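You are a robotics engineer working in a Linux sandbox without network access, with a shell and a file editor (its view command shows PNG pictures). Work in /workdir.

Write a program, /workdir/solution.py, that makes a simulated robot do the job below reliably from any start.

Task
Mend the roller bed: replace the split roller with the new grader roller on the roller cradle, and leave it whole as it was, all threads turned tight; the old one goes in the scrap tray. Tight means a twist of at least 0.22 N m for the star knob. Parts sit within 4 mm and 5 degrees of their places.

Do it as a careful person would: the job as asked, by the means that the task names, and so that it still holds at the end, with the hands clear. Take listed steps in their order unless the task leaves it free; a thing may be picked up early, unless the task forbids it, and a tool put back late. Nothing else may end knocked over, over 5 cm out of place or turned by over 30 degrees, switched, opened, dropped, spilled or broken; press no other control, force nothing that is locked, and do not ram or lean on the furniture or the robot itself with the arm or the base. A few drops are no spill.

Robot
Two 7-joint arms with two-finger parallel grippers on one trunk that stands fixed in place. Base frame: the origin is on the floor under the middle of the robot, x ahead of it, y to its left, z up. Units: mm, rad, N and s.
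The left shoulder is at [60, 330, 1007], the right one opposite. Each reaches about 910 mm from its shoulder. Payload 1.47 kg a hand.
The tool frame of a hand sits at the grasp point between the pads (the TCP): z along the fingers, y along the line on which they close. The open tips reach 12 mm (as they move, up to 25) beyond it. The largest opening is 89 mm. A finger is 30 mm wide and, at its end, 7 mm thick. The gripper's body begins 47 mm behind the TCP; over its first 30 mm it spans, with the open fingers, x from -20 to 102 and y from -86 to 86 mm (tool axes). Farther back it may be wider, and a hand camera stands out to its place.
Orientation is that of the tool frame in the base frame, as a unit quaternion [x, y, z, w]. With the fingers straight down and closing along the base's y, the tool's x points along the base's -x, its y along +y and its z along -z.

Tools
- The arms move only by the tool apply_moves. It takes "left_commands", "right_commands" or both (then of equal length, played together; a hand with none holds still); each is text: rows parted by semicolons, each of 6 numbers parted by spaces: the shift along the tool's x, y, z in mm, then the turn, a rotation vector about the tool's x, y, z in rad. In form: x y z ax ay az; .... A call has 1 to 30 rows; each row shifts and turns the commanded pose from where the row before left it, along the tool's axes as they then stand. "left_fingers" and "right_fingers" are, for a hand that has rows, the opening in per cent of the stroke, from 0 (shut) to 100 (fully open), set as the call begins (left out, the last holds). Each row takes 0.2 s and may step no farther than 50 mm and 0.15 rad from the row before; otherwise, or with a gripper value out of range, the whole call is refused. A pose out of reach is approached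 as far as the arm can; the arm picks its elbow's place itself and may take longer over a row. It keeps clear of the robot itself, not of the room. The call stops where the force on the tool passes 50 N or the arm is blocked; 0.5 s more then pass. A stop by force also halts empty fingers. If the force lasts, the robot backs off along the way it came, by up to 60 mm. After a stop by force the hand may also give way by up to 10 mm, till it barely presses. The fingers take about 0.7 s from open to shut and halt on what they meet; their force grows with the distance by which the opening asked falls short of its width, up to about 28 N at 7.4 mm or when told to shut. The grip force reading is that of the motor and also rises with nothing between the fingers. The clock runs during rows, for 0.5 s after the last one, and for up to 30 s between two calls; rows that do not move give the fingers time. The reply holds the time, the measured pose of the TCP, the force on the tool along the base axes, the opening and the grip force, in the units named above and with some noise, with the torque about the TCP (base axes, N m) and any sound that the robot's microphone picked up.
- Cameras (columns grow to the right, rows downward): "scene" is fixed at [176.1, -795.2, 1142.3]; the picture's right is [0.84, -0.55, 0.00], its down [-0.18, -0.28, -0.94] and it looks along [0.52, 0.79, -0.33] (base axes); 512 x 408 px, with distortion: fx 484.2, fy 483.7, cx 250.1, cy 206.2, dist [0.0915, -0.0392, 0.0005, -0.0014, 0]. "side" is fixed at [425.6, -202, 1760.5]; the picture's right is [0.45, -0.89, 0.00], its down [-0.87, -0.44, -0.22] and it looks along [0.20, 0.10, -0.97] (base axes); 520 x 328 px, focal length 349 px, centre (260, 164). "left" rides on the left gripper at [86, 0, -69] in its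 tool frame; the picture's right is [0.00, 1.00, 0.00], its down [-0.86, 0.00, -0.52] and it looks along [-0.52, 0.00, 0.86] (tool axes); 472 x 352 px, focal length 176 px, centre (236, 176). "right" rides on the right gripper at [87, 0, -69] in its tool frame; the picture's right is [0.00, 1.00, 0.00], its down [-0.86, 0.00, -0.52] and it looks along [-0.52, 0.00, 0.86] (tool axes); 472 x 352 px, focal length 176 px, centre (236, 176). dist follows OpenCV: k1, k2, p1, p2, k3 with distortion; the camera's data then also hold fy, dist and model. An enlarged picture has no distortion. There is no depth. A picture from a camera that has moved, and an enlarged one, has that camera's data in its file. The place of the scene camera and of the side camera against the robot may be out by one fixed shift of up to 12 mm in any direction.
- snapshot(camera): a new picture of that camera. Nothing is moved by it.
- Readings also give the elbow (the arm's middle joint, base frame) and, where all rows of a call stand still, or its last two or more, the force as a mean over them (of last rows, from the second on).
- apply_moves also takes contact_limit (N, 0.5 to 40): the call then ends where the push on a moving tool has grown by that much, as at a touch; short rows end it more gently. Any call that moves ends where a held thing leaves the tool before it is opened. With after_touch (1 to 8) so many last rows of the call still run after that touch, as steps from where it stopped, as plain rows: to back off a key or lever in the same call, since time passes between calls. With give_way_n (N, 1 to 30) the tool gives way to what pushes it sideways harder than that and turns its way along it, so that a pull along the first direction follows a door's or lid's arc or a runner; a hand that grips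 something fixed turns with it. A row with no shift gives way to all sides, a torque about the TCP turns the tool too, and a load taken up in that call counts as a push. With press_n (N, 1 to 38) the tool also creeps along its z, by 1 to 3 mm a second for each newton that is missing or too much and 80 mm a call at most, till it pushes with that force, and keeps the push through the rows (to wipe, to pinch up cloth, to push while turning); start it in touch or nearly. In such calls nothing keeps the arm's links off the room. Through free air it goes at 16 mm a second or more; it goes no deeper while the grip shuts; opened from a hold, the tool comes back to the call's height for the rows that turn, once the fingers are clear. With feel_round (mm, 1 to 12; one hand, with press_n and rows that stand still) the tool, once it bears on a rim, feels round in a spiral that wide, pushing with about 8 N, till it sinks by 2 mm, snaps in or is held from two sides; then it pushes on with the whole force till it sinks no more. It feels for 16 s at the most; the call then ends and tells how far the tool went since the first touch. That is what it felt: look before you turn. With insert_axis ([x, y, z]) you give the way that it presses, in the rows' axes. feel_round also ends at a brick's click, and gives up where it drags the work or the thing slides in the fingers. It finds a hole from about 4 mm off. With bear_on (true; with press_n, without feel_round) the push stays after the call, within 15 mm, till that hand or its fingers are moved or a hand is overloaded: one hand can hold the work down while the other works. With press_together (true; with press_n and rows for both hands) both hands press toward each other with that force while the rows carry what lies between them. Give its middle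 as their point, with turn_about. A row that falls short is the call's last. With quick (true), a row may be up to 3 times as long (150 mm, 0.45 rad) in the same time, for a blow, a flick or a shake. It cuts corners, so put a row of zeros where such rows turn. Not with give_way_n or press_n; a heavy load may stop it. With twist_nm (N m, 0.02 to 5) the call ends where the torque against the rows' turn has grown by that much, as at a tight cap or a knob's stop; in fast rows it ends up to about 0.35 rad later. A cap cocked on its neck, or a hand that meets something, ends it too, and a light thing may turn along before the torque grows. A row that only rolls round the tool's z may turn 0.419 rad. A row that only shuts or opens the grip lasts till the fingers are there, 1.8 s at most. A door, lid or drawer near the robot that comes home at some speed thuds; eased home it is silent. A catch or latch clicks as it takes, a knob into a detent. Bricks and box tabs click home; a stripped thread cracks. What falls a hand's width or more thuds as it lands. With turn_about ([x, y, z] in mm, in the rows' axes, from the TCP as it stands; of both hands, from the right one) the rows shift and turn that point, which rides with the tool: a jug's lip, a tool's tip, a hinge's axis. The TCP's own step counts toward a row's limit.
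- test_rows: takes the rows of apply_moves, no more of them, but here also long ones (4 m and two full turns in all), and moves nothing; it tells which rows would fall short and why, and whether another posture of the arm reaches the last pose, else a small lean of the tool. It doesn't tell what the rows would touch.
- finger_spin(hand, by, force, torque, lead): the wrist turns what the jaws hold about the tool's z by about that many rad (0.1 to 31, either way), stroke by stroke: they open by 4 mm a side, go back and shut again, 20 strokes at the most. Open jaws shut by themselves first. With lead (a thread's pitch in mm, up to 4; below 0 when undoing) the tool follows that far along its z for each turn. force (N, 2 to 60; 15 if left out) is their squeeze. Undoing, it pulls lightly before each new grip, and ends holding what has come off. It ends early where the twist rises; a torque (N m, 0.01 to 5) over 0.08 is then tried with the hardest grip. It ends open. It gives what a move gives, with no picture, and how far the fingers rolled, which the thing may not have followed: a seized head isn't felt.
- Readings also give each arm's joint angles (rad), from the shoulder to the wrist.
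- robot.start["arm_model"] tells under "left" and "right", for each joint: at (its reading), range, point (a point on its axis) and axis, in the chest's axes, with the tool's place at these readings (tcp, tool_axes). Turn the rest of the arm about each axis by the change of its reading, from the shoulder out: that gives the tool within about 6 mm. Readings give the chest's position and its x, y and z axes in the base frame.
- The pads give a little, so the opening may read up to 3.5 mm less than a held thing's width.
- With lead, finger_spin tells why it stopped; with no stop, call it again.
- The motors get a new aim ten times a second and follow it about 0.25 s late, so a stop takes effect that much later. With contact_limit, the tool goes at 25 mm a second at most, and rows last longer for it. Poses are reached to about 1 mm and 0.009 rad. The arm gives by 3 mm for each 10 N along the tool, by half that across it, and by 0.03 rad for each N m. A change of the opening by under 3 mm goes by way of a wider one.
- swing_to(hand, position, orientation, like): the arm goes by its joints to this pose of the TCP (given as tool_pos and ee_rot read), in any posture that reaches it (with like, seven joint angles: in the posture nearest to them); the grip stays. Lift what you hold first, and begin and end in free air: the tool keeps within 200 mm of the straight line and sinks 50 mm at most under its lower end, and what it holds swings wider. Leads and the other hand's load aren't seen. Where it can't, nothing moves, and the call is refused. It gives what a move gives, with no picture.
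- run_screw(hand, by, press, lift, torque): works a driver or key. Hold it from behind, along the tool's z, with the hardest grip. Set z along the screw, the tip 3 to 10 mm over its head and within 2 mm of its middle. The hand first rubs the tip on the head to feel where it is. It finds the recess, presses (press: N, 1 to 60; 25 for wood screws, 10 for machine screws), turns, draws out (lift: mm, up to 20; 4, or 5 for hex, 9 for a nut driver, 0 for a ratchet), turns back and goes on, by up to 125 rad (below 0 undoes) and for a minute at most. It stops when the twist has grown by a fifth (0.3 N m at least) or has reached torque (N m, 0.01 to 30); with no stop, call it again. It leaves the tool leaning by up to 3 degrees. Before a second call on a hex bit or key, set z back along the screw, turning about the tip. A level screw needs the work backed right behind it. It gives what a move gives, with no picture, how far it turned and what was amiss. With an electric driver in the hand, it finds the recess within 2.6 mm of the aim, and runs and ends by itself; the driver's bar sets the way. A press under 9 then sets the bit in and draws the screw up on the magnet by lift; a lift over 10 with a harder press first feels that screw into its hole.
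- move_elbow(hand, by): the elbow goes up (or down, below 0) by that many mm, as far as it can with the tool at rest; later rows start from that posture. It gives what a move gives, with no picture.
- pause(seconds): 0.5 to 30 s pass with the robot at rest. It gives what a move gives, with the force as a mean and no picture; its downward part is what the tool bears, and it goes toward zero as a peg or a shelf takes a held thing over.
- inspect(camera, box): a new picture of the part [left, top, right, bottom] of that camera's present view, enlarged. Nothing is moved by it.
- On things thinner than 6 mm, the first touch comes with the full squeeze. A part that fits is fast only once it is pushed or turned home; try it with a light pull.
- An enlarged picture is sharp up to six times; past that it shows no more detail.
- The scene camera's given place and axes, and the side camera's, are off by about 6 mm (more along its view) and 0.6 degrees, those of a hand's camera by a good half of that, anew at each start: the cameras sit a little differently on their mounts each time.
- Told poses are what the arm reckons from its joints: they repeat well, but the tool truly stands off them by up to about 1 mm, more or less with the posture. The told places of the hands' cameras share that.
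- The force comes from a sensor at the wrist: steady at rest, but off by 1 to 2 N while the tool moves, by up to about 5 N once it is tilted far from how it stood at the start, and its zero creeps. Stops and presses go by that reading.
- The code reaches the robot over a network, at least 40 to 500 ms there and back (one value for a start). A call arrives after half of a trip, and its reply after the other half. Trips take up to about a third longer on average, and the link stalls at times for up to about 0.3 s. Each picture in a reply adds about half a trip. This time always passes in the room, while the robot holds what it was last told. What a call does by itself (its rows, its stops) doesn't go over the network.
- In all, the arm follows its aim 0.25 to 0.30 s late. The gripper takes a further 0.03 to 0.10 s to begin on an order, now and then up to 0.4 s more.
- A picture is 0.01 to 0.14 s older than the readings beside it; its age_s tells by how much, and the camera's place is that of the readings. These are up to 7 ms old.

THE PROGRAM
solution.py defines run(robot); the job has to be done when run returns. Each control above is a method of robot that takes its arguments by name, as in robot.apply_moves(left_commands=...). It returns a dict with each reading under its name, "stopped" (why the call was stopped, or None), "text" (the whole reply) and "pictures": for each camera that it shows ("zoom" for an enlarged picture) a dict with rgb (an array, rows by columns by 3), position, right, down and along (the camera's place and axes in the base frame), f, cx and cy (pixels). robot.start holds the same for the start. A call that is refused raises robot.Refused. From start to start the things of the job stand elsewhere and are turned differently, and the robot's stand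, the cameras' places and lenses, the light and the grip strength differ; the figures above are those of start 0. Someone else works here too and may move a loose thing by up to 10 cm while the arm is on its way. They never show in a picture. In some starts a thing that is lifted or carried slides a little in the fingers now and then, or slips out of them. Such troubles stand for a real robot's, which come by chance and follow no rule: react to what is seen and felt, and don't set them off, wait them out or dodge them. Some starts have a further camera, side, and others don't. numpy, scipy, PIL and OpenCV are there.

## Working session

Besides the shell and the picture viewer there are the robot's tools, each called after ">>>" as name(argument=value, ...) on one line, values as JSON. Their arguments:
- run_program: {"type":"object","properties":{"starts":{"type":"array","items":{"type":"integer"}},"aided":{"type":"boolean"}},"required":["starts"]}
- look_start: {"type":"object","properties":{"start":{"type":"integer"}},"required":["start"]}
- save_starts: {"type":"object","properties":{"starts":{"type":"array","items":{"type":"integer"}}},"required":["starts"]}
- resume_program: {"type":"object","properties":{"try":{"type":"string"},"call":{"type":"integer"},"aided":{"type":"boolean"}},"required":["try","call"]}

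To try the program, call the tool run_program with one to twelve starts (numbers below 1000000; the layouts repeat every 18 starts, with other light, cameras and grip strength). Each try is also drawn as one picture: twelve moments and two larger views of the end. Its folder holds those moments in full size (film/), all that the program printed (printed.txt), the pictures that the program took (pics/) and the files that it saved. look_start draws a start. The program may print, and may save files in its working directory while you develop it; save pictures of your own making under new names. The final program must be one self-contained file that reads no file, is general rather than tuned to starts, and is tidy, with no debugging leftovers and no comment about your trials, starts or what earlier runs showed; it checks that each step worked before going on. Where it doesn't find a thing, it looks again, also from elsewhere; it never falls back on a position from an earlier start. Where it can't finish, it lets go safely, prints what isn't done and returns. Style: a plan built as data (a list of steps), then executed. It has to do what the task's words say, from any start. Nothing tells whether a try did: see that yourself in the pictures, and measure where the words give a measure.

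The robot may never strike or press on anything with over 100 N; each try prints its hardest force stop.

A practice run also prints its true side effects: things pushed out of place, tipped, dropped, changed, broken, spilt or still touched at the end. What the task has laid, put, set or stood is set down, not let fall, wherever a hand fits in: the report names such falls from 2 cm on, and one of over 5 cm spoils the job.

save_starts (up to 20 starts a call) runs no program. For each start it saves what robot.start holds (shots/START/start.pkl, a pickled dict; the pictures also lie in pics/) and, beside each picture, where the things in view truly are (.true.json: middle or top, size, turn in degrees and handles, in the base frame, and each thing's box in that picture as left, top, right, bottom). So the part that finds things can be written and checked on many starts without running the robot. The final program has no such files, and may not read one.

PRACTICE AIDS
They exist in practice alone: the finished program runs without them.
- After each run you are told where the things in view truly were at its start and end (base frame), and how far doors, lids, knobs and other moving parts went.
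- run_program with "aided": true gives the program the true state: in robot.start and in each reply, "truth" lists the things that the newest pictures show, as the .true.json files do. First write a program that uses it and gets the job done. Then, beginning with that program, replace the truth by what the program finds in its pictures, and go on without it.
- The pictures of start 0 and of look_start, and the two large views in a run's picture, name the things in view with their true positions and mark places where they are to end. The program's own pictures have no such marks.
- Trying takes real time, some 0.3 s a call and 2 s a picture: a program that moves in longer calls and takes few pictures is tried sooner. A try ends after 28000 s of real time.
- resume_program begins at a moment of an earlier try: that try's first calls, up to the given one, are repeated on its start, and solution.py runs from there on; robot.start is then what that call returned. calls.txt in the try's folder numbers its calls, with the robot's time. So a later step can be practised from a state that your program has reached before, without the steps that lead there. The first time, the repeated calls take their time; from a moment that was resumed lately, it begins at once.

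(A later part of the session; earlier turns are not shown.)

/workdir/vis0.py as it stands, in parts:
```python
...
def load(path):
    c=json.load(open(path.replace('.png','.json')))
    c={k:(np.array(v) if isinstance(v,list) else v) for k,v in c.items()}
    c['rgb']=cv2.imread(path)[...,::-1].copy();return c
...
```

```bash
cd /workdir && cat src/bench.py
```

```text
# ---------------------------------------------------------------- the room and the choice of grips

class Bench:
    """What is known of the table and the things on it."""

    def __init__(self):
        self.bed = None         # the bed's frame: on the table under its middle, x along the rollers
        self.slot = None        # the split roller's place along the walls
        self.table = None       # the lines that bound the table top
        self.back = None        # how far behind the bed's middle the leaflet begins
        self.parts = {}
        self.cradle = None      # the cradle's frame: on the table under the new roller
        self.blocked = []       # spots where something unseen was felt
        self.failed = []        # (arm, tool pose) of grips that went wrong

    @property
    def level(self):
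        """The height of the table top."""
        return self.bed[2, 3]

    def furnish(self):
        """Enter the parts; those that belong to the bed have their places from it."""
        slot = self.bed @ shift(0, self.slot, AXLE)
        parts = [SplitRoller('split roller', slot, True), Roller('new roller', slot), Tray('scrap tray')]
        for side, u in (('near', -WALL), ('far', WALL)):
            parts.append(Knob(f'{side} knob', self.bed @ shift(u, 0, 82.5), True))
            parts.append(Bar(f'{side} bar', self.bed @ shift(u, 0, 60) @ turn(z=math.pi / 2), True))
        self.parts = {part.name: part for part in parts}

    def sound_rollers(self, bed):
        """The shape of the rollers that stay in the bed."""
        poses = [bed @ shift(0, v, AXLE) for v in SLOTS if v != self.slot]
        return merged([group for pose in poses for group in placed(pose, Roller.shape)])

    # ---- where things lie

    def inside_table(self, points):
        """How far points lie from the table's edge (below 0: beyond it)."""
        return -(points[..., :2] @ self.table[:, :2].T + self.table[:, 2]).max(axis=-1)

    def in_front(self, points):
        """Which points lie over the table and not behind the leaflet."""
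        return (self.inside_table(points) > -10) & (apply(inverse(self.bed), points)[..., 0] < self.back + 30)

    def surroundings(self, part, pose):
        """What a part at this pose is set into, the part itself included."""
        if part.in_seat(pose):
            return [part, 'bed'] + [other for other in self.parts.values() if other.seated]
        return [part] + ['board'] * (over(pose, self.cradle, BOARD) and self.height(part, pose) < BOARD[2] / 2)

    def in_tray(self, pose):
        tray = self.parts['scrap tray']
        return over(pose, tray.pose, tray.half)

    def height(self, part, pose):
        """How far above the table a part at this pose is."""
        return apply(pose, part.corners())[:, 2].min() - self.level

    def on_posts(self, part, pose):
        """Whether this is the new roller as it lies on its cradle."""
        return (type(part) is Roller and part.upright(pose) and abs(pose[2, 3] - self.level - AXLE) < 6
                and not over(pose, self.bed, PLATE))

    def credit(self, part, pose):
        """How believable a pose is: something must bear the part, and it cannot be inside anything."""
        if part.in_seat(pose) or isinstance(part, Tray):
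            return 1.0
        points = apply(pose, np.vstack([part.corners(), box_points(np.multiply(part.half, 0.5))]))
        height, room = self.height(part, pose), self.clearance(points, self.surroundings(part, pose))
        if min(height, room) < -5:
            return 0.4
        return 1.0 if height < 5 or self.on_posts(part, pose) else 0.9 if room < 4 else 0.6

    def note(self, part, pose):
        """Enter where a part was seen. Level and close to its seat, the table or the cradle, it lies there."""
        height, lying = pose[2, 3] - self.level, part.half[2] + TRAY_FLOOR * self.in_tray(pose)
        part.seated, part.astray = part.in_seat(pose), False
        if part.seated:
            part.pose = at_height(part.seat, pose[2, 3]) if distance(pose, part.seat) > 4 else part.seat
        elif isinstance(part, Tray):
            part.pose = at_height(levelled(pose), self.level + part.half[2])
        elif part.upright(pose) and abs(height - lying) < 5:
            part.pose = at_height(levelled(pose), self.level + lying)
        elif self.on_posts(part, pose):
            part.pose = at_height(levelled(pose), self.level + AXLE)
            self.cradle = at_height(part.pose, self.level)
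        else:
            lowest = self.height(part, pose)
            part.pose, part.astray = shift(z=-lowest if lowest < 3 else 0) @ pose, True

    def clearance(self, points, ignore=(), reserved=()):
        """How far the points stay from all things, the leaflet behind the bed included (below 0: inside)."""
        parts = [part for part in self.parts.values() if part not in ignore and part.pose is not None]
        rollers = [part.pose for part in parts if isinstance(part, Roller)]
        boxes = [box for part in parts for box in part.boxes()] + [(spot, (25, 25, 25)) for spot in self.blocked]
        boxes += [(part.spot, part.half) for part in reserved]
        if self.cradle is not None:
            boxes += [(self.cradle @ shift(x, y), (7, 18, 50)) for x in (-WALL, WALL) for y in (-82, 0, 82)]
            boxes += [(self.cradle, BOARD)] * ('board' not in ignore)
        if 'bed' not in ignore:
            rollers += [self.bed @ shift(0, v, AXLE) for v in SLOTS if v != self.slot]
            boxes += [(self.bed, PLATE)] + [(self.bed @ shift(u, v), half) for u in (-WALL, WALL) for v, half in (
                (0, (8, 122, 50)), (0, (4, 4, 80)), (-114, (3, 3, 66)), (114, (3, 3, 66)))]
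        local = apply(inverse(self.bed), points)
        beyond = [np.abs(apply(inverse(pose), points)) - half for pose, half in boxes]
        for x, y, z in (np.abs(apply(inverse(pose), points)).T for pose in rollers):
            beyond.append(np.c_[np.hypot(y, z) - np.interp(x, *zip(*PROFILE)), x - PROFILE[-1][0]])
        gaps = [np.linalg.norm(np.maximum(way, 0), axis=1) + np.minimum(way.max(axis=1), 0) for way in beyond]
        return np.min(gaps + [self.back + 0.4 * local[:, 2] - local[:, 0]])

    # ---- grips

    def strain(self, arm, tool, lift):
        """What speaks against an arm at this pose: reach, a hand that points aside, earlier misses."""
        spare = min(arm.spare(tool), arm.spare(shift(z=lift) @ tool))
        if spare < 0:
            return math.inf
        lean, aside = angles(tool)[1], abs(arm.aside(tool)) / DEG
        misses = sum(other is arm and separation(tool, missed) < 18 for other, missed in self.failed)
        return aside * (0.1 + 2 * max(0, lean - 42 * DEG)) + 2 * max(0, 15 - spare) + 25 * misses

    def crowding(self, points, ignore):
        """What speaks against a hand among the things, with these points on its outside."""
        room = self.clearance(points, ignore) if points[:, 2].min() > self.level + 1.5 else 0
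        return 4 * max(0, 15 - room) if room > 1 else math.inf

    def stroke(self, arm, knob, grip):
        """How far, either side of its bearing, the hand can turn a knob on its stud."""
        top = shift(*knob.seat[:3, 3]) @ shift(z=THREAD + knob.lift)
        reached = 0.0
        for half in np.arange(20, 141, 5) * DEG:
            if min(arm.spare(top @ turn(z=arm.bearing(top) + side * half) @ grip) for side in (-1, 1)) < 10:
                break
            reached = half
        return reached

    def stance(self, arm, part, grip, pose):
        """The best way for this arm and grip to have the part at a pose: (cost, the part's pose)."""
        if isinstance(part, Knob) and part.in_seat(pose):
            half = self.stroke(arm, part, grip)
            pose = shift(*pose[:3, 3]) @ turn(z=arm.bearing(pose) + (-half if part.seated else half))
            cost = 140 - half / DEG + self.strain(arm, pose @ grip, 0)
            return (cost, pose) if half > 30 * DEG else (math.inf, None)
        hand, ignore = hand_points(part.gap + 4), self.surroundings(part, pose)
        choices = [(cost + self.strain(arm, stance @ grip, part.lift), stance) for cost, stance in part.stances(pose)]
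        return cheapest(choices, lambda stance: self.crowding(apply(stance @ grip, hand), ignore))

    def ways(self, arms, part, *poses):
        """The arms and grips that serve all the poses, best first: (cost, arm, grip)."""
        found = []
        for arm, lean in product(arms, part.leans):
            grip = part.grip(lean * DEG)
            cost = 0.8 * lean + sum(self.stance(arm, part, grip, pose)[0] for pose in poses)
            if cost < math.inf:
                found.append((cost, arm, grip))
        return sorted(found, key=lambda way: way[0])

    def rescue(self, arms, part, offsets):
        """The best way to pick up a part that lies anyhow, so as to lay it down nearer to upright.

        Gives (arm, the part's pose, grip, its width there), or None."""
        rests, choices = [(abs(tilt), part.resting(tilt)) for tilt in part.rests], []
        for (aim, width, depths), frame, slack in product(part.holds(), part.turns, part.slack):
            pose, hand = part.pose @ frame, hand_points(width + 9)
            yaw, slant = math.atan2(-pose[0, 1], pose[1, 1]), math.asin(np.clip(pose[2, 1], -1, 1))
            roll = slant - math.copysign(slack * DEG, slant)
            if abs(roll) > 47 * DEG or abs(slant) < (slack - 6) * DEG:
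                continue
            pose = about(apply(pose, (0, 0, aim)), turn(z=yaw) @ turn(x=roll - slant) @ turn(z=-yaw)) @ pose
            for lean, offset, side, (rank, depth) in product(
                    (0, -15, 15, -25, 30, 45, 60, 67), offsets, (0, -11, 11), enumerate(depths)):
                tool = shift(*apply(pose, (offset, 0, aim))) @ attitude(yaw, lean * DEG, roll)
                grip = inverse(pose) @ tool @ shift(side, 0, depth - TIP)
                tilts = [tilt for tilt, rest in rests if apply(rest @ grip, hand)[:, 2].min() > 1.7]
                if tilts:
                    cost = 3 * (tilts[0] + slack) + 0.3 * abs(lean) + abs(roll) / DEG + 0.5 * (abs(offset) + abs(side))
                    choices += [(cost + 8 * rank + 20 * (part.width - width), (arm, pose, grip, width)) for arm in arms]
        ignore = self.surroundings(part, part.pose)

        def extra(way):
            arm, pose, grip, width = way
            fingers = apply(pose @ grip, hand_points(width + 9))
            return self.strain(arm, pose @ grip, part.lift) + self.crowding(fingers, ignore)
        return cheapest(choices, extra)[1]

    # ---- places on the table

    def way_out(self, part):
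        """The short slide along the table that gives a hemmed-in part the most room."""
        body = apply(part.pose, box_points(part.half))

        def room(slide):
            gaps = [self.clearance(body + share * slide, self.surroundings(part, part.pose)) for share in (0.3, 0.6, 1)]
            return min(gaps) + gaps[-1] + min(self.inside_table(body + slide).min() - 10, 0)
        return max((length * np.array([math.cos(way), math.sin(way), 0])
                    for length in (15, 30, 45) for way in np.arange(0, 360, 15) * DEG), key=room)

    def detour(self, start, spot):
        """The way to a spot, counted longer the nearer the spot is to the table's edge."""
        return distance(start, spot) + 10 * max(0, 85 - self.inside_table(spot[:3, 3]))

    def free_spot(self, arm, part, grip):
        """The nearest free place on the table for the part, as upright as this grip allows."""
        others = [other for other in self.parts.values() if other is not part and other.spot is not None]
        body, hand = box_points(part.half), hand_points(part.gap + 4)

        def extra(pose):
            points = apply(pose, body)
            room = self.clearance(points, [part], others)
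            if room < 20 or self.inside_table(points).min() < 20:
                return math.inf
            wanted = part.room if part.upright(pose) else 70
            return 10 * max(0, wanted - room) + 10 * max(0, self.stance(arm, part, grip, pose)[0] - 20)
        for least, rest in product((1.5, -5), map(part.resting, part.rests)):
            if apply(rest @ grip, hand)[:, 2].min() > least:
                start = part.seat if part.upright(rest) else part.pose
                poses = [self.bed @ shift(u, v) @ turn(z=yaw) @ rest for u in range(-130, 131, 13)
                         for v in range(-624, 625, 12) for yaw in part.headings]
                spot = cheapest([(self.detour(start, pose), pose) for pose in poses], extra)[1]
                if spot is not None:
                    return spot
        raise NotDone(f'no free place for the {part.name}')

    def reserve(self, arms, part):
        """Choose where a seated part will lie while it is off."""
        choices = []
        for arm in arms:
            for cost, _, grip in self.ways([arm], part, part.seat)[:1]:
                spot = self.free_spot(arm, part, grip)
                choices.append((cost + 0.06 * self.detour(part.seat, spot), spot))
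        if not choices:
            raise NotDone(f'no hand can get at the {part.name}')
        part.spot = min(choices, key=lambda choice: choice[0])[1]


def over(pose, frame, half):
    """Whether a pose lies over a rectangle round a frame."""
    return frame is not None and bool(np.all(np.abs(apply(inverse(frame), pose[:3, 3])[:2]) < half[:2]))


def cheapest(choices, extra):
    """Of (cost, choice) pairs, the one that is cheapest with its extra cost; (inf, None) if none will do."""
    found = math.inf, None
    for cost, choice in sorted(choices, key=lambda pair: pair[0]):
        if cost >= found[0]:
            break
        cost += extra(choice)
        if cost < found[0]:
            found = cost, choice
    return found
```

```bash
cd /workdir && cat src/job.py
```

```text
# ---------------------------------------------------------------- handling

class Worker:
    """Moves the arms and the parts; one arm works at a time while the other rests."""

    def __init__(self, robot):
        self.robot = robot
        self.arms = [Arm(robot, 'left'), Arm(robot, 'right')]
        self.bench = Bench()
        self.eyes = Eyes(robot, self.bench)
        self.arm = None         # the arm at work
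        self.held = None        # the part in its hand
        self.grip = None        # the tool's pose in that part's frame
        self.width = 0.0        # of that part, where it is held

    # ---- the hand on its way

    def use(self, arm):
        if self.arm not in (None, arm):
            self.rise()
            self.arm.swing(self.arm.rest)
        self.arm = arm

    def rise(self, height=200):
        """Lift the empty hand straight up, to a height above the table."""
        arm, z = self.arm, self.bench.level + height
        if arm.pose[2, 3] < z:
            arm.follow([arm.within_reach(pose) for pose in arm.line(at_height(arm.pose, z), 30)])

    def check_hold(self):
        part = self.held
        if part is not None:
            part.pose = self.arm.pose @ inverse(self.grip)
            if self.arm.opening < self.width - 6:
                self.held = None
                self.arm.follow(opening=self.width, wait=2)
                raise Setback(f'the {part.name} slipped out of the fingers')

    def route(self, goal, points, step):
        """Poses from over the hand to over the goal that keep these points of the tool clear of things.

        The margin is wide enough for a part that slides down to the fingertips."""
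        arm, bench = self.arm, self.bench
        path, heights = [arm.pose] + arm.line(goal, step), []
        for pose in path:
            for z in min(arm.pose[2, 3], goal[2, 3]) + np.arange(0, 200, 4):
                swept = apply(arm.within_reach(at_height(pose, z)), points)
                if min(swept[:, 2].min() - bench.level, bench.clearance(swept, [self.held])) > 25:
                    break
            heights.append(z)
        heights[0], heights[-1] = max(heights[0], arm.pose[2, 3]), max(heights[-1], goal[2, 3])
        apart = np.abs(np.subtract.outer(range(len(path)), range(len(path))))
        heights = np.max(heights - step * np.maximum(apart - 1, 0), axis=1)
        return [arm.within_reach(at_height(pose, z)) for pose, z in zip(path, heights)]

    def travel(self, goal, opening=None):
        """Go up, across and down to a pose, as low as the things on the way allow."""
        arm, part = self.arm, self.held
        points = hand_points(max(arm.opening, opening or 0))
        if part is not None:
            points = np.vstack([points, apply(inverse(self.grip), box_points(part.half))])
        elif abs(arm.joints[2]) > 0.7 or abs(arm.joints[4]) > 2:
            self.rise()
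            arm.swing(arm.within_reach(at_height(goal, max(arm.pose[2, 3], goal[2, 3]))))
        way = self.route(goal, points, 30 if part is None else 15)
        for leg, fingers in (way[:1], None), (way[1:], opening), ([goal], None):
            if arm.off(leg[-1]) > 2:
                stopped = arm.follow(arm.line(leg[0], 20) + leg[1:], fingers)
                self.check_hold()
                if stopped:
                    arm.nudge(z=20, contact_limit=15)
                    raise Setback(f'the {arm.side} hand met something on its way')
        if opening is not None and abs(arm.opening - opening) > 2:
            arm.follow(opening=opening)

    def align(self, goal):
        """Go a short way through free air, to just this pose."""
        if self.arm.off(goal) > 2:
            self.arm.move(goal, step=15)
        self.check_hold()
        self.arm.settle(goal)

    def lower(self, tool, force, beyond=3.0):
        """Go straight down to a pose, or to a touch; gives the height left above the pose."""
        arm = self.arm
        arm.nudge(z=tool[2, 3] - beyond - arm.pose[2, 3], step=2.5, contact_limit=force)
        self.check_hold()
        return arm.pose[2, 3] - tool[2, 3]

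    def lift(self, height):
        """Draw the held part straight up, easing off whenever it catches."""
        arm = self.arm
        top = arm.pose[2, 3] + height
        for _ in range(5):
            stopped = arm.nudge(z=top - arm.pose[2, 3], step=4, contact_limit=16)
            self.check_hold()
            if not stopped:
                return
            arm.nudge(*(0.12 * arm.force[:2]))
        name = self.held.name
        self.release()
        raise Setback(f'the {name} sticks')

    def release(self):
        part, self.held = self.held, None
        self.arm.follow(opening=part.gap + 2, wait=1)
        self.arm.nudge(z=part.lift, step=8)

    # ---- looking

    def look_down(self, arm, x, y, height, yaw=0.0, lean=30 * DEG):
        """Bring an empty hand's camera over a point of the table."""
        self.use(arm)
        pose = shift(x, y, self.bench.level + height) @ attitude(yaw, lean)
        for _ in range(3):
            pose = arm.within_reach(pose)
        self.travel(pose, opening=STROKE)
        return self.eyes.look(arm)

    def nearer_arm(self, y):
        return min(self.arms, key=lambda arm: abs(y - arm.shoulder[1]) - 250 * (arm is self.arm))

    def locate(self, part, pose):
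        """Look from three sides at a place where a part seems to be: (how well it shows, its pose)."""
        (x, y), views = pose[:2, 3], []
        arm = self.nearer_arm(y)
        for ahead, aside in ((-50, -150), (-170, 0), (-50, 150)):
            views.append(self.look_down(arm, x + ahead, y + arm.sign * aside, 160))
            if isinstance(part, Knob):
                views[-1] = self.eyes.enlarge(arm, views[-1], pose, 2)
        return self.eyes.find(views, part)

    def search(self, part):
        """Look for a part where it was last, then over the whole table, until it is plainly seen."""
        places = [(self.bench.bed @ shift(0, v))[:2, 3] for v in (0, -330, 330, -160, 160, -500, 500)]
        if part.pose is not None:
            places = [part.pose[:2, 3]] + sorted(places, key=lambda place: abs(place[1] - part.pose[1, 3]))
        fits = []
        for x, y in places:
            share, pose = self.eyes.find([self.look_down(self.nearer_arm(y), x - 80, y, 210)], part)
            if share > 0.15 and all(distance(pose, seen) > 15 for _, seen in fits):
                fits.append(self.locate(part, pose))
                if fits[-1][0] > 0.52:
                    break
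        share, pose = best(fits)
        if share < part.faintest:
            raise NotDone(f'the {part.name} is nowhere to be seen')
        self.bench.note(part, pose)

    def check(self, part):
        """Look at a part that was just put down; tells whether it lies as it should."""
        self.rise(self.arm.pose[2, 3] + 45 - self.bench.level)
        return not part.astray and self.eyes.confirm(self.eyes.look(self.arm), part)

    # ---- taking and putting

    def seize(self, part, pose, grip, width):
        """Go in from above with the open fingers and shut them on a part."""
        arm, tool = self.arm, pose @ grip
        above = shift(*28 * (np.array([0, 0, 1]) - tool[2, 1] * tool[:3, 1] * part.astray)) @ tool
        self.bench.failed.append((arm, tool))
        self.align(above)
        arm.move(tool, step=2.5, contact_limit=6)
        if distance(arm.pose, tool) < 3.5:
            arm.follow(opening=0, wait=1)
            if -5 < arm.opening - width < 5 + 3 * part.astray:
                self.held, self.grip, self.width = part, grip, width
                self.bench.failed.pop()
                return
            arm.follow(opening=width + 12, wait=1)
        arm.move(above, step=10)
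        raise Setback(f'the fingers did not get round the {part.name}')

    def take(self, part, goal, just_seen):
        """Grip a part in a way that suits its goal and lift it clear; tells whether there is such a way."""
        bench = self.bench
        ways = [] if part.astray else bench.ways(self.arms, part, part.pose, *([] if goal is None else [goal]))
        if not ways:
            return False
        _, arm, grip = min(ways, key=lambda way: way[0] - 10 * (way[1] is self.arm))
        self.use(arm)
        planned = bench.stance(arm, part, grip, part.pose)[1]
        self.travel(arm.within_reach(shift(z=70) @ planned @ grip), opening=part.gap + 4 * (not part.seated))
        view = self.eyes.look(arm)
        if part.seated:
            self.eyes.register(arm, view, None)
        elif not self.eyes.confirm(view, part) and not just_seen:
            raise Setback(f'the {part.name} is not where it was')
        pose = bench.stance(arm, part, grip, part.pose)[1]
        if pose is None:
            raise Setback(f'the {part.name} needs another grip')
        self.seize(part, pose, grip, part.width)
        if part.seated and isinstance(part, Knob):
            self.unscrew(part)
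        part.seated = False
        self.lift(part.lift)
        return True

    def rescue(self, part):
        """Pick up a part that lies badly, and lay it on the table, upright or nearer to that."""
        bench = self.bench
        way = bench.rescue(self.arms, part, part.offsets)
        hemmed_in = way is None and bench.height(part, part.pose) < 3
        if hemmed_in:
            way = bench.rescue(self.arms, part, part.ends)
        if way is None:
            raise NotDone(f'no hand can get at the {part.name}')
        arm, pose, grip, width = way
        on_its_side = isinstance(part, Bar) and abs(pose[:3, 1] @ part.pose[:3, 1]) < 0.5
        SPY.say('rescue', arm.side, angles(pose @ grip) / DEG, 'grip', angles(grip) / DEG, grip[:3, 3], on_its_side, hemmed_in)
        self.use(arm)
        self.travel(arm.within_reach(shift(z=50) @ pose @ grip), opening=width + 9)
        self.seize(part, pose, grip, width)
        part.seated = False
        if hemmed_in:
            return self.slide_out()
        self.lift(part.lift)
        if on_its_side:
            self.hand_over()
        self.park()

    def slide_out(self):
        """Draw a bar that is held by its end away from its neighbour, without lifting it."""
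        arm, part = self.arm, self.held
        slide = self.bench.way_out(part)
        SPY.say('slide', slide)
        arm.move(arm.within_reach(shift(*slide) @ arm.pose), step=4, contact_limit=12)
        self.check_hold()
        self.release()

    def hand_over(self):
        """Pass a bar that is held by its top and bottom to the other hand, which takes it by its sides."""
        giver, bar = self.arm, self.held
        taker = next(arm for arm in self.arms if arm is not giver)
        pose = shift(self.bench.bed[0, 3] - 60, 0, self.bench.level + 125) @ turn(x=-giver.sign * math.pi / 4)
        self.travel(pose @ self.grip)
        held_at = apply(self.grip, (0, 0, TIP))[0]
        grip = shift(held_at + (55 if held_at < 10 else -55)) @ bar.grip(0)
        tool = bar.pose @ turn(x=giver.sign * math.pi / 2) @ grip
        taker.move(tool @ shift(z=-40), opening=bar.gap + 8)
        taker.move(tool, step=2.5, contact_limit=6)
        taker.follow(opening=0, wait=1)
        free = taker
        if taker.off(tool) < 6 and abs(taker.opening - bar.width) < 3:
            self.arm, self.grip, free = taker, grip, giver
        free.follow(opening=bar.gap + 8, wait=1)
        free.move(free.pose @ shift(z=-60), step=10)
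        free.move(free.rest)
        self.check_hold()
        if free is taker:
            raise Setback(f'the {taker.side} hand did not get hold of the {bar.name}')

    def hover(self, goal):
        """Bring the held part just over its goal and see how it hangs; gives the tool's pose for the goal."""
        arm, part, bench = self.arm, self.held, self.bench
        pose = bench.stance(arm, part, self.grip, goal)[1]
        if pose is None:
            raise Setback(f'this grip cannot take the {part.name} there')
        self.travel(arm.within_reach(shift(z=part.lift + 15) @ pose @ self.grip))
        for _ in range(3):
            view, before = self.eyes.look(arm), self.grip
            self.check_hold()
            self.grip = self.eyes.grip_on(arm, view, part, before)
            self.check_hold()
            if part.in_seat(goal):
                self.eyes.register(arm, view, part)
            self.align(shift(z=part.lift) @ pose @ self.grip)
            if separation(inverse(before), inverse(self.grip)) < 4:
                break
        return pose @ self.grip

    def set_down(self, goal):
        """Put the held part on the table or into the tray."""
        part = self.held
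        if self.lower(self.hover(goal), 4, beyond=6) > 13:
            self.bench.blocked.append(goal)
            self.lift(part.lift)
            raise Setback(f'something is in the way of the {part.name}')
        self.release()
        self.bench.note(part, part.pose)

    def park(self):
        """Put the held part on a free spot of the table."""
        part, bench, spot = self.held, self.bench, self.held.spot
        if (spot is None or bench.stance(self.arm, part, self.grip, spot)[1] is None
                or bench.clearance(apply(spot, box_points(part.half)), [part]) < 10):
            spot = bench.free_spot(self.arm, part, self.grip)
            if part.upright(spot):
                part.spot = spot
        self.set_down(spot)

    def insert(self):
        """Lower the held bar or roller into its seat; if it catches, look again and try a little aside."""
        arm, part = self.arm, self.held
        for along, across in ((0, 0), (0, 0), (1.5, 0), (-1.5, 0), (0, 1.5), (0, -1.5)):
            tool = self.hover(part.seat @ shift(along, across))
            left = self.lower(tool, 6)
            if left > 1.5:
                arm.nudge(*(0.12 * arm.force[:2]))
                left = self.lower(tool, 12)
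            SPY.say('insert', part.name, along, across, 'left', left, arm.force)
            if left < 3.5:
                self.release()
                self.bench.note(part, part.seat)
                return
            self.lift(part.lift - left)
        raise Setback(f'the {part.name} does not go into its seat')

    # ---- the knobs

    def regrip(self, knob, yaw, rise):
        """Let go of a knob on its stud, turn the hand back to yaw and grip again."""
        arm, centre = self.arm, knob.seat[:3, 3]
        tool = shift(*centre) @ shift(z=rise) @ turn(z=yaw) @ self.grip
        back = wrap(yaw - arm.bearing(tool)) - wrap(angles(arm.pose)[0] - arm.bearing(tool))
        arm.swivel(centre, back, step=0.41, opening=knob.gap, wait=1, quick=True)
        if abs(arm.joints[2]) > 1.0:
            arm.note(self.robot.move_elbow(hand=arm.side, by=80))
        if arm.off(tool) > 1:
            arm.move(tool)
        arm.follow(opening=0)
        if abs(arm.opening - knob.width) > 3.5:
            self.release()
            raise Setback(f'the {knob.name} is no longer between the fingers')

    def comes_off(self):
        """Pull lightly at the held knob; it is put back down unless it follows."""
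        arm = self.arm
        height = arm.pose[2, 3]
        arm.nudge(z=7, step=2)
        self.check_hold()
        SPY.say('pull', arm.pose[2, 3] - height, arm.force)
        if arm.pose[2, 3] - height > 3:
            return True
        arm.nudge(z=-7)
        return False

    def unscrew(self, knob):
        arm, centre = self.arm, knob.seat[:3, 3]
        half = self.bench.stroke(arm, knob, self.grip)
        per_stroke, rise = PITCH * half / math.pi, knob.pose[2, 3] - centre[2]
        while rise < 2 * THREAD:
            arm.swivel(centre, 2 * half, per_stroke, 0.3, quick=True)
            rise += per_stroke
            if rise > THREAD - 1 and self.comes_off():
                return
            self.regrip(knob, arm.bearing(knob.seat) - half, min(rise, THREAD))
        self.release()
        raise NotDone(f'the {knob.name} does not come off')

    def screw_on(self):
        """Start the held knob on its stud, run it down and turn it tight."""
        arm, knob = self.arm, self.held
        centre, half = knob.seat[:3, 3], self.bench.stroke(arm, knob, self.grip)
        left = self.lower(self.hover(shift(z=THREAD) @ knob.seat), 4)
        SPY.say('on stud', left, arm.force)
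        if left > 3:
            self.lift(knob.lift)
            raise Setback(f'the {knob.name} missed its stud')
        per_stroke = PITCH * half / math.pi
        arm.swivel(centre, -2 * half, -per_stroke - 1)
        if self.comes_off():
            self.lift(knob.lift)
            raise Setback(f'the {knob.name} did not take the thread')
        self.grip = knob.grip(min(knob.leans, key=lambda lean: abs(lean * DEG - angles(arm.pose)[1])) * DEG)
        first, rise = arm.bearing(knob.seat) + half, THREAD - per_stroke
        while True:
            self.regrip(knob, first, max(rise, 0))
            last = rise < per_stroke + 1
            stopped = arm.swivel(centre, -2 * half, -min(per_stroke, max(rise, 0)),
                                 0.14 if last else 0.3, quick=not last, twist_nm=0.3)
            rise -= per_stroke
            SPY.say('stroke', rise, bool(stopped), arm.force, arm.moment)
            if stopped and rise < 1.5 or rise < -4:
                break
        self.tighten(knob, first)

    def tighten(self, knob, yaw):
        """Turn the knob on until the pads slip, then feel that it holds against a good twist."""
        arm, centre = self.arm, knob.seat[:3, 3]
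        for stroke in range(6):
            self.regrip(knob, yaw, 0)
            arm.swivel(centre, -55 * DEG, step=0.06, twist_nm=1.0)
            if stroke > 0:
                self.regrip(knob, yaw, 0)
                knob.tight = bool(arm.swivel(centre, -25 * DEG, step=0.04, twist_nm=0.33))
                SPY.say('tight', knob.tight, arm.moment)
                if knob.tight:
                    break
        self.release()
        self.bench.note(knob, knob.seat)
        if not knob.tight:
            raise Setback(f'the {knob.name} does not come tight')

    # ---- a whole move

    def bring(self, part, goal, finish, arrived):
        """Take a part and finish with it at its goal; after a setback, find it and begin again."""
        known = True
        for _ in range(16):
            try:
                just_seen = not known
                if not known:
                    if self.held is not None:
                        self.park()
                    self.search(part)
                if arrived():
                    return
                if self.take(part, goal(), just_seen):
                    finish()
                else:
                    self.rescue(part)
                known = part.tight or self.check(part)
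            except Setback as setback:
                print(f'Setback: {setback}.')
                SPY.say('SETBACK', setback)
                known = False
        raise NotDone(f'the {part.name} could not be brought to its place')

    def withdraw(self):
        """Put down what is still in the hand, and take the hand away."""
        try:
            if self.held is not None:
                self.park()
        except (Setback, NotDone, self.robot.Refused):
            if self.held is not None:
                self.arm.nudge(z=self.bench.level - self.arm.pose[2, 3], step=5, contact_limit=5)
                self.release()
        self.use(None)


# ---------------------------------------------------------------- the steps

def survey(worker):
    """Find the bed and the loose things, true up the hand cameras and choose where parts will lie."""
    bench, eyes = worker.bench, worker.eyes
    for x, y, z in ((520, 240, 1060), (480, 400, 1120), (600, 200, 1140)):
        views = []
        for arm in worker.arms:
            arm.swing(shift(x, arm.sign * y, z) @ attitude(0, 30 * DEG))
            views.append(eyes.look(arm))
        if eyes.find_bed(views):
            break
    else:
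        raise NotDone('the roller bed is nowhere to be seen')
    eyes.find_table(views)
    worker.arms[1].swing(worker.arms[1].rest)
    for aside in (70, 45):
        for arm in worker.arms:
            for yaw, lean, height in ((-aside, 30, 170), (0, 0, 190), (aside, 30, 170)):
                x, y = bench.bed[:2, 3] - 50 * np.array([math.cos(yaw * DEG), math.sin(yaw * DEG)])
                views.append(worker.look_down(arm, x, y, height, yaw * DEG, lean * DEG))
        if eyes.calibrate(views):
            break
    else:
        raise NotDone('the views of the roller bed do not agree')
    eyes.find_table(views[:2])
    bench.furnish()
    SPY.say('bed', bench.bed[:3, 3], heading(bench.bed) / DEG, bench.slot, bench.back)
    for name in ('new roller', 'scrap tray'):
        part = bench.parts[name]
        part.pose = eyes.find(views[:2], part)[1]
        worker.search(part)
    for name in ('far bar', 'near bar', 'far knob', 'near knob'):
        bench.reserve(worker.arms, bench.parts[name])


def lay_aside(worker, name):
    part = worker.bench.parts[name]
    worker.bring(part, lambda: part.spot, worker.park, lambda: not part.astray and distance(part.pose, part.spot) < 12)


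def scrap(worker, name):
    bench, part, tray = worker.bench, worker.bench.parts[name], worker.bench.parts['scrap tray']

    def place():
        return tray.pose @ shift(z=TRAY_FLOOR - tray.half[2] + part.half[2])

    def finish():
        for _ in range(4):
            pose, before = bench.stance(worker.arm, part, worker.grip, place())[1], tray.pose
            if pose is None:
                break
            worker.travel(worker.arm.within_reach(shift(z=62) @ pose @ worker.grip))
            share, seen = worker.eyes.find([worker.eyes.look(worker.arm)], tray, part)
            worker.check_hold()
            if share < 0.45:
                worker.park()
                worker.search(tray)
                break
            bench.note(tray, seen)
            if distance(before, tray.pose) < 10:
                return worker.set_down(place())
        raise Setback('the scrap tray is not where it was')

    def arrived():
        return bench.in_tray(part.pose) and part.pose[2, 3] - bench.level < part.half[2] + 9

    worker.bring(part, place, finish, arrived)


def fit(worker, name):
    part = worker.bench.parts[name]
    worker.bring(part, lambda: part.seat, worker.insert, lambda: part.seated)


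def fasten(worker, name):
    knob = worker.bench.parts[name]
    worker.bring(knob, lambda: knob.seat, worker.screw_on, lambda: knob.tight)


PLAN = [
    ('find the bed, the new roller and the scrap tray', survey),
    ('unscrew the near star knob', lay_aside, 'near knob'),
    ('unscrew the far star knob', lay_aside, 'far knob'),
    ('lift off the near keeper bar', lay_aside, 'near bar'),
    ('lift off the far keeper bar', lay_aside, 'far bar'),
    ('put the split roller in the scrap tray', scrap, 'split roller'),
    ('put the new roller in the bed', fit, 'new roller'),
    ('put the far keeper bar back', fit, 'far bar'),
    ('put the near keeper bar back', fit, 'near bar'),
    ('screw the far star knob on tight', fasten, 'far knob'),
    ('screw the near star knob on tight', fasten, 'near knob'),
]


def run(robot):
    worker = Worker(robot)
    for number, (title, step, *names) in enumerate(PLAN):
        try:
            SPY.say('STEP', title)
            step(worker, *names)
        except (NotDone, Setback, robot.Refused) as reason:
            print(f'Stopped: {reason}. Not done: ' + '; '.join(entry[0] for entry in PLAN[number:]))
            break
    else:
        print('The roller bed is mended.')
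    worker.withdraw()
```

```bash
cd /workdir && cat src/dev.py src/drops.py && cat /tmp/plan.py /tmp/mc.py /tmp/ed.py /tmp/stats.py lab.py
```

```text
# ---- development only
import json as _json, time as _time
class Spy:
    def __init__(s, robot):
        s._r=robot; s.start=robot.start; s.Refused=robot.Refused; s._f=open('log.jsonl','w'); s._n=0; s.truth=robot.start.get('truth',[]); s.clock=0; s.tag=''
    def say(s,*a):
        s._f.write(_json.dumps({'say':' '.join(str(np.round(x,2).tolist()) if isinstance(x,(np.ndarray,float)) else str(x) for x in a),'n':s._n,'t':s.clock})+'\n'); s._f.flush()
    def __getattr__(s,name):
        f=getattr(s._r,name)
        def call(**k):
            a={x:(len(v.split(';')) if x.endswith('commands') else v) for x,v in k.items()}
            try: r=f(**k)
            except s.Refused as e:
                s._f.write(_json.dumps({'n':s._n,'call':name,'args':a,'refused':str(e)},default=str)+'\n'); raise
            s._n+=1; s.clock=r.get('clock',s.clock)
            side=k.get('hand') or ('left' if 'left_commands' in k else 'right' if 'right_commands' in k else k.get('camera') if k.get('camera') in('left','right') else None)
            o={'n':s._n,'call':name,'args':a,'t':s.clock,'side':side}
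            for sd in ([side] if side else ['left','right']):
                for key in ('tool_pos','ee_rot','force','moment','opening','finger_force','joint angles'):
                    if f'{sd}_{key}' in r: o[key if side else sd+key]=r[f'{sd}_{key}']
            if r.get('stopped'): o['stopped']=r['stopped']
            if r.get('heard'): o['heard']=r['heard']
            ex=[l for l in r.get('text','').split('\n') if 'reach' in l or 'rolled' in l]
            if ex: o['text']=ex
            if r.get('pictures') and 'truth' in r: s.truth=o['truth']=r['truth']
            s._f.write(_json.dumps(o,default=lambda v:np.asarray(v).tolist())+'\n'); s._f.flush()
            return r
        return call
_run=run
def run(robot):
    global SPY
    SPY=Spy(robot); _run(SPY)


# ---- development only: let parts fall on purpose, to practise picking them up
def _truth(part):
    name={Knob:'star knob',Bar:'keeper bar',Roller:'grader roller',SplitRoller:'split roller'}[type(part)]
    T=[t for t in SPY.truth if t['name']==name]
    if not T: return None
    return min(T,key=lambda t:np.linalg.norm(np.array(t['centre'])-part.pose[:3,3]))
def drops(worker,name,count):
    bench,part=worker.bench,worker.bench.parts[name]
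    rng=np.random.default_rng(int(abs(worker.robot.start['left_tool_pos'][0])*10)+SEED+len(name))
    for k in range(count):
        try:
            if not worker.take(part,None,True): print('no take',name);return
            if part.spot is None: part.spot=bench.free_spot(worker.arm,part,worker.grip)
            arm=worker.arm;over=rng.random()<OVER
            goal=bench.stance(arm,part,worker.grip,part.seat)[1]
            if goal is None: goal=part.pose
            if over: p=bench.bed@shift(rng.uniform(-70,30),rng.uniform(-150,150),0);z=90+part.half[2]+rng.uniform(0,10)
            else: p=bench.bed@shift(rng.uniform(-50,30),np.sign(part.spot[1,3]-bench.bed[1,3])*rng.uniform(170,260),0);z=rng.uniform(60,105)
            pose=shift(p[0,3],p[1,3],bench.level+z)@turn(z=heading(goal)+(rng.uniform(-.5,.5)))
            tool=pose@worker.grip
            if isinstance(part,Knob): tool=tool@turn(y=rng.uniform(-.5,.5))
            if isinstance(part,Bar) and not over: tool=tool@turn(x=rng.uniform(-.8,.8))
            worker.travel(arm.within_reach(tool))
            s=rng.choice([-1,1]);arm.nudge(y=s*45,step=15,opening=part.width+12);worker.held=None
            SPY.say('DROP',name,over,pose[:3,3])
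            worker.search(part);t=_truth(part)
            tilt=math.degrees(math.acos(np.clip(part.pose[2,2],-1,1)))
            print(name,'bed' if over else 'side','seen',np.round(apply(inverse(bench.bed),part.pose[:3,3])),'tilt %.0f'%tilt,'err',None if t is None else (np.round(part.pose[:3,3]-t['centre']).tolist(),t['tilt']),end=' ')
            n=SPY._n
            worker.bring(part,lambda:part.spot,worker.park,lambda:not part.astray and distance(part.pose,part.spot)<12)
            t=_truth(part);print('->',SPY._n-n,'calls, tilt',t and t['tilt'])
        except (NotDone,Setback) as e:
            print('FAILED',name,e);SPY.say('FAILED',e)
            if worker.held is not None: worker.release()
            return
SEED,OVER=0,.55
PLAN=[PLAN[0],('k',drops,'near knob',4),('b',drops,'near bar',3),('r',drops,'new roller',2)]
import sys,pickle,json,glob,time,os
os.chdir('/workdir');exec(open('lab.py').read())
A=pickle.load(open('/tmp/all.pkl','rb'))
BACK={int(r.split('start')[1])%18:v[5] for r,v in A.items()}
def setup(st):
    class R: pass
    r=R();r.start=pickle.load(open(f'shots/{st}/start.pkl','rb'))
    T=sum((json.load(open(f))['things'] for f in glob.glob(f'shots/{st}/pics/*.true.json')),[])
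    y0=[-50,50,50,50,50,-50,50,150,100,50,150,100,50,100,0,0,100,50][st%18];x0=720 if st%18==7 else 670
    w=Worker(r);b=w.bench;b.bed=shift(x0,y0,740);b.slot=-30.;b.back=BACK.get(st,175.)
    b.table=ConvexHull([(x0-160,y0-650),(x0-160,y0+650),(x0+500,y0-650),(x0+500,y0+650)]).equations
    b.furnish();b.note(b.parts['scrap tray'],shift(x0,y0-340,760))
    t=[t for t in T if t['name']=='grader roller' and t['centre'][1]>y0+130][0]
    b.note(b.parts['new roller'],shift(*t['centre'])@turn(z=(t['yaw']+90)*DEG))
    return w,b
if __name__=='__main__':
  for st in map(int,sys.argv[1:]):
    w,b=setup(st);t0=time.time();out=[]
    for name in ('far bar', 'near bar', 'far knob', 'near knob'):
        p=b.parts[name];b.reserve(w.arms,p)
        ways=b.ways(w.arms,p,p.seat,p.spot)
        if not ways: out.append(name+' NONE');continue
        _,a,g=ways[0];q=apply(inverse(b.bed),p.spot[:3,3])
        tool=b.stance(a,p,g,p.seat)[1]@g
        out.append('%s %s l%.0f %s (%.0f,%.0f,%.0f)'%(name[0]+name[-3],a.side[0],angles(g)[1]/DEG,('h%.0f'%(b.stroke(a,p,g)/DEG) if 'knob' in name else 'r%.0f s%.0f'%(angles(tool)[2]/DEG,a.spare(tool))),q[0],q[1],heading(p.spot)/DEG))
    for name in ('far bar', 'near bar', 'far knob', 'near knob'):
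        p=b.parts[name];p.pose=p.spot;p.seated=False
    for name in ('far bar', 'near bar', 'far knob', 'near knob'):
        p=b.parts[name]
        if not b.ways(w.arms,p,p.pose,p.seat): out.append('BACK!'+name)
    p=b.parts['split roller'];ways=b.ways(w.arms,p,p.pose,b.parts['scrap tray'].pose@shift(z=9));out.append('S %s%.0f'%(ways[0][1].side[0],angles(ways[0][2])[1]/DEG) if ways else 'S NONE');p.pose=b.parts['scrap tray'].pose@shift(z=9);p.seated=False
    p=b.parts['new roller'];ways=b.ways(w.arms,p,p.pose,p.seat);out.append('N %s%.0f'%(ways[0][1].side[0],angles(ways[0][2])[1]/DEG) if ways else 'N NONE')
    print(st,'%.0fs'%(time.time()-t0),'b%.0f'%b.back,' | '.join(out),flush=True)
exec(open('/tmp/plan.py').read().split("if __name__")[0])
rng=np.random.default_rng(0);import collections;tot=collections.Counter()
for st in map(int,sys.argv[1:]):
    w,b=setup(st);out=[]
    N=('far bar', 'near bar', 'far knob', 'near knob')
    for name in N: b.reserve(w.arms,b.parts[name])
    for name in N: p=b.parts[name];p.pose=p.spot;p.seated=False
    p=b.parts['split roller'];p.pose=b.parts['scrap tray'].pose@shift(z=9);p.seated=False
    p=b.parts['new roller'];p.pose=p.seat;p.seated=True
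    for name in N:
        p=b.parts[name];c=collections.Counter();bad=[]
        while sum(c.values())<16:
            a=rng.uniform(0,7);d=rng.uniform(30,100);pose=shift(d*math.cos(a),d*math.sin(a))@p.spot;pts=apply(pose,box_points(p.half))
            if b.clearance(pts,[p])<3 or b.inside_table(pts).min()<0: continue
            p.pose=pose
            k='take' if b.ways(w.arms,p,p.pose,p.seat) else 'rescue' if b.rescue(w.arms,p,p.offsets) else "slide" if b.rescue(w.arms,p,p.ends) else 'none'
            c[k]+=1;tot[name[-3:],k]+=1
            if k=='none': bad.append(np.round(apply(inverse(b.bed),pose[:3,3])[:2]).astype(int).tolist())
        q=apply(inverse(b.bed),p.spot[:3,3])
        out.append('%s(%.0f,%.0f,%.0f) %d/%d/%d/%d %s'%(name[0]+name[-3],q[0],q[1],heading(p.spot)/DEG,c['take'],c["rescue"],c["slide"],c['none'],str(bad[:2]).replace(' ','') if bad else ''))
        p.pose=p.seat;p.seated=True
    print(st,' | '.join(out),flush=True)
print(tot)
def sub(f,a,b,n=1):
    s=open(f'/workdir/src/{f}.py').read();assert s.count(a)>=1,(f,a);assert n==0 or s.count(a)==n,(f,a,s.count(a));open(f'/workdir/src/{f}.py','w').write(s.replace(a,b))
def between(f,a,b,new):
    s=open(f'/workdir/src/{f}.py').read();i=s.index(a);j=s.index(b,i) if b else len(s);open(f'/workdir/src/{f}.py','w').write(s[:i]+new+s[j:])
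import sys,json,glob,re,collections,numpy as np
S=collections.defaultdict(list)
for r in sys.argv[1:]:
    for l in open(r+'/log.jsonl'):
        o=json.loads(l)
        if 'say' in o:
            t=o['say'];w=t.split()
            if w[0] in('confirm','find'): S[w[0]+' '+w[2]+(' '+w[3] if w[0]=='find' else '')].append(float(w[4 if w[0]=='find' else 3]))
            elif w[0]=='in': S['in hand '+w[3]].append(float(w[4]))
            elif w[0]=='register': S['register'].append(float(w[1]))
            elif w[0]=='insert': S['insert '+w[2]].append(float(w[6]))
            elif w[0]=='on': S['on stud'].append(float(w[2]))
            elif w[0]=='tight': S['tight '+w[1]].append(json.loads(t[t.index('['):])[2])
        elif 'force' in o:
            f=np.linalg.norm(o['force']);S['force'].append(f)
            if f>25: print(r,o['n'],'force',o['force'])
            if 'heard' in o: print(r,o['n'],o['heard'])
            if 'text' in o: print(r,o['n'],str(o['text'])[:170])
        elif 'refused' in o: print(r,o['n'],o['refused'][:150])
for k in sorted(S): print(k,len(S[k]),np.round(np.percentile(S[k],[0,10,50,90,100]),2).tolist())
import sys,time,types
sys.path.insert(0,'/workdir')
from data import *
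np.set_printoptions(suppress=True,precision=2,linewidth=170)
for f in ('geo','parts','see','eyes','bench','job'): exec(compile(open(f'/workdir/src/{f}.py').read(),f,'exec'))
RUNS=sorted(glob.glob('/workdir/runs/01[34]*'))
def fake(s): return types.SimpleNamespace(side=s['side'],pose=s['tool'],opening=s['opening'])
def gain_of(rgb):
    rgb=rgb.reshape(-1,3).astype(float);r,g,b=rgb.T+6
    ok=(abs((r-b)/(r+b)-.17)<.11)&(abs((r-g)/(r+g)-.055)<.055)&(g>120)
    return TABLE_COLOUR/np.median(rgb[ok],0)
def bed_truth(S):
    T=S[0]['truth']+S[1]['truth'];K=np.array([t['centre'] for t in T if t['name']=='star knob']);return shift((K[:,0].min()+K[:,0].max())/2,K[0,1],740)
def draw(v,E,k=3,box=None,res=None):
    im=cv2.resize(np.clip(v.rgb,0,255).astype(np.uint8)[...,::-1],None,fx=k,fy=k,interpolation=cv2.INTER_CUBIC)
    for e,p in zip(E,v.project(E[:,:3])):
        cv2.circle(im,tuple(np.round((p+.5)*k-.5).astype(int).tolist()),1,(0,255,0) if e[7]>.15 else (0,0,255),-1)
        if e[7]>.15: cv2.line(im,tuple(np.round((p+.5)*k-.5).astype(int).tolist()),tuple(np.round((e[5:7]+.5)*k-.5).astype(int).tolist()),(0,255,255),1)
    if box: im=im[box[1]*k:box[3]*k,box[0]*k:box[2]*k]
    return im
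def grid(ims,cols,out='/workdir/view/m1.png'):
    H=max(i.shape[0] for i in ims);W=max(i.shape[1] for i in ims);rows=(len(ims)+cols-1)//cols
    m=np.zeros((rows*H,cols*W,3),np.uint8)
    for k,i in enumerate(ims): m[k//cols*H:k//cols*H+i.shape[0],k%cols*W:k%cols*W+i.shape[1]]=i
    cv2.imwrite(out,m)
def bed_shape0():
    blue=sum([placed(shift(0,v,45),roller_shape('blue'))[0][1] for v in (-90,30,90)],[])
    bars=[placed(shift(x,0,60)@turn(z=math.pi/2),bar_shape()) for x in(-WALL,WALL)]
    return [('blue',blue),('silver',bars[0][0][1]+bars[1][0][1]),('dark',bars[0][1][1][::2]+bars[1][1][1][::2])]+frame_shape()
NOM=shift(86.6,0,-69.4);NOM[:3,:3]=Rotation.from_matrix(np.c_[[0,1,0],[-.8565,0,-.5162],[-.5162,0,.8565]]).as_matrix()
import pickle
def true_mounts():
    if os.path.exists('/tmp/mounts.pkl'): M=pickle.load(open('/tmp/mounts.pkl','rb'))
    else: M={}
    for r in RUNS:
        if (r,'left') in M: continue
        S=shots(r);B=bed_truth(S)
        for side,ss in(('left',[S[0]]+S[2:5]),('right',[S[1]]+S[5:8])):
            g=gain_of(picture(ss[0])['rgb']);m=NOM;V=[View(picture(s),fake(s),g,m) for s in ss]
            for reach in(10,5,2.5,2.5):
                Es=[v.edges(placed(B,bed_shape0()),reach,v.clear()) for v in V]
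                x=solve(lambda x:(np.concatenate([v.misfit(E,camera=v.camera@small(x)) for v,E in zip(V,Es)]),np.concatenate([E[:,7] for E in Es])),[5,5,5,.02,.02,.02]);m=m@small(x)
                for v in V: v.camera=v.tool@m
            M[r,side]=m,g
        pickle.dump(M,open('/tmp/mounts.pkl','wb'))
    return M
NAMES={'knob':(Knob,'star knob'),'bar':(Bar,'keeper bar'),'new':(Roller,'grader roller'),'split':(SplitRoller,'split roller')}
def looks(r,kind,zoom=None):
    """(shot, truth pose, held, name, truth entry, others)"""
    S=shots(r);cls,tn=NAMES[kind]
    for i,s in enumerate(S):
        if s['says'] and s['says'][0].startswith('look') and kind in s['says'][0].split('[')[0]:
            p=np.array(json.loads(s['says'][0][s['says'][0].index('['):]));T=[t for t in s['truth'] if t['name']==tn]
            if not T: continue
            t=min(T,key=lambda t:np.linalg.norm(t['centre']-p));held=abs(s['opening']-cls.width)<2.5
            P=lambda t:shift(*t['centre'])@turn(z=(t['yaw']+(0 if kind=='bar' else 90))*DEG)
            if np.linalg.norm(t['centre']-p)>30: continue
            yield (S[i+1] if zoom else s),P(t),held,s['says'][0].split('[')[0][5:-1],t,[P(o) for o in T if o is not t]
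def show(v,shape,Q,cl,k=2,box=None):
    rel=inverse(v.camera)@Q;E=np.vstack([v.edges(*g,rel,4,cl) for g in shape]);E[:,:3]=apply(rel,E[:,:3]);return draw(v,E,k,box)
class SPY:
    quiet=True;last=None
    @staticmethod
    def say(*a):
        SPY.last=a
        if not SPY.quiet: print(*a)
class Rob:
    def snapshot(s,camera): return {'pictures':{camera:picture(s.s)}}
    def pause(s,seconds): return None
def fake(s): return types.SimpleNamespace(side=s['side'],pose=s['tool'],opening=s['opening'],note=lambda r:None)
def look(e,s): e.robot.s=s;return e.look(fake(s))
def surveyed(r):
    S=shots(r);e=Eyes(Rob(),Bench());V=[look(e,s) for s in S[:8]]
    assert e.find_bed(V[:2]) and e.calibrate(V)
    e.find_table(V[:2]);e.bench.furnish();return S,e,V
```

View /workdir/start0/pics/000_side.png

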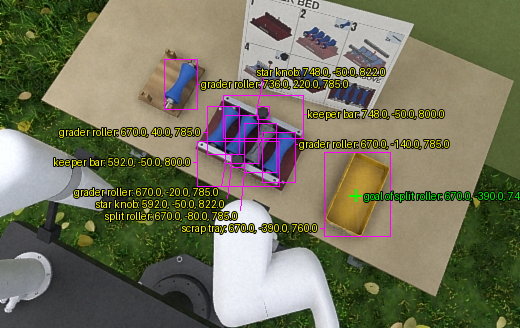

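```bash
cd /workdir && (timeout 560 python /tmp/plan.py 0 1 2 3 4 5 6 7 8 > /tmp/p1.txt 2>&1 & timeout 560 python /tmp/plan.py 9 10 11 12 13 14 15 16 17 > /tmp/p2.txt 2>&1; wait); cat /tmp/p1.txt /tmp/p2.txt; python - <<'E'
import json,glob
for st in range(18):
    T=sum((json.load(open(f))['things'] for f in glob.glob(f'shots/{st}/pics/*.true.json')),[])
    y0=[-50,50,50,50,50,-50,50,150,100,50,150,100,50,100,0,0,100,50][st%18];x0=720 if st%18==7 else 670
    t=[t for t in T if t['name']=='grader roller' and t['centre'][1]>y0+130][0]
    print(st,t['centre'][0]-x0,t['centre'][1]-y0,t['yaw'],end=' | ')
E
```

```text
Traceback (most recent call last):
  File "/tmp/plan.py", line 32, in <module>
    p=b.parts['new roller'];ways=b.ways(w.arms,p,p.pose,p.seat);out.append('N %s%.0f'%(ways[0][1].side[0],angles(ways[0][2])[1]/DEG) if ways else 'N NONE')
                                 ~~~~~~^^^^^^^^^^^^^^^^^^^^^^^^
  File "bench", line 155, in ways
  File "bench", line 155, in <genexpr>
  File "bench", line 146, in stance
  File "bench", line 51, in surroundings
TypeError: can't multiply sequence by non-int of type 'numpy.bool'
Traceback (most recent call last):
  File "/tmp/plan.py", line 32, in <module>
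    p=b.parts['new roller'];ways=b.ways(w.arms,p,p.pose,p.seat);out.append('N %s%.0f'%(ways[0][1].side[0],angles(ways[0][2])[1]/DEG) if ways else 'N NONE')
                                 ~~~~~~^^^^^^^^^^^^^^^^^^^^^^^^
  File "bench", line 155, in ways
  File "bench", line 155, in <genexpr>
  File "bench", line 146, in stance
  File "bench", line 51, in surroundings
TypeError: can't multiply sequence by non-int of type 'numpy.bool'
0 66.0 270.0 -90.0 | 1 82.0 205.0 -78.0 | 2 35.0 205.0 -88.0 | 3 94.0 247.0 -109.0 | 4 32.0 271.0 -117.0 | 5 -5.0 290.0 -125.0 | 6 102.0 265.0 -115.0 | 7 -36.0 279.0 -91.0 | 8 50.0 208.0 -97.0 | 9 -16.0 264.0 -105.0 | 10 60.0 292.0 -127.0 | 11 94.0 255.0 -98.0 | 12 63.0 229.0 -72.0 | 13 106.0 276.0 -72.0 | 14 -34.0 204.0 -84.0 | 15 2.0 274.0 -53.0 | 16 -11.0 296.0 -85.0 | 17 -38.0 284.0 -115.0 | 
```

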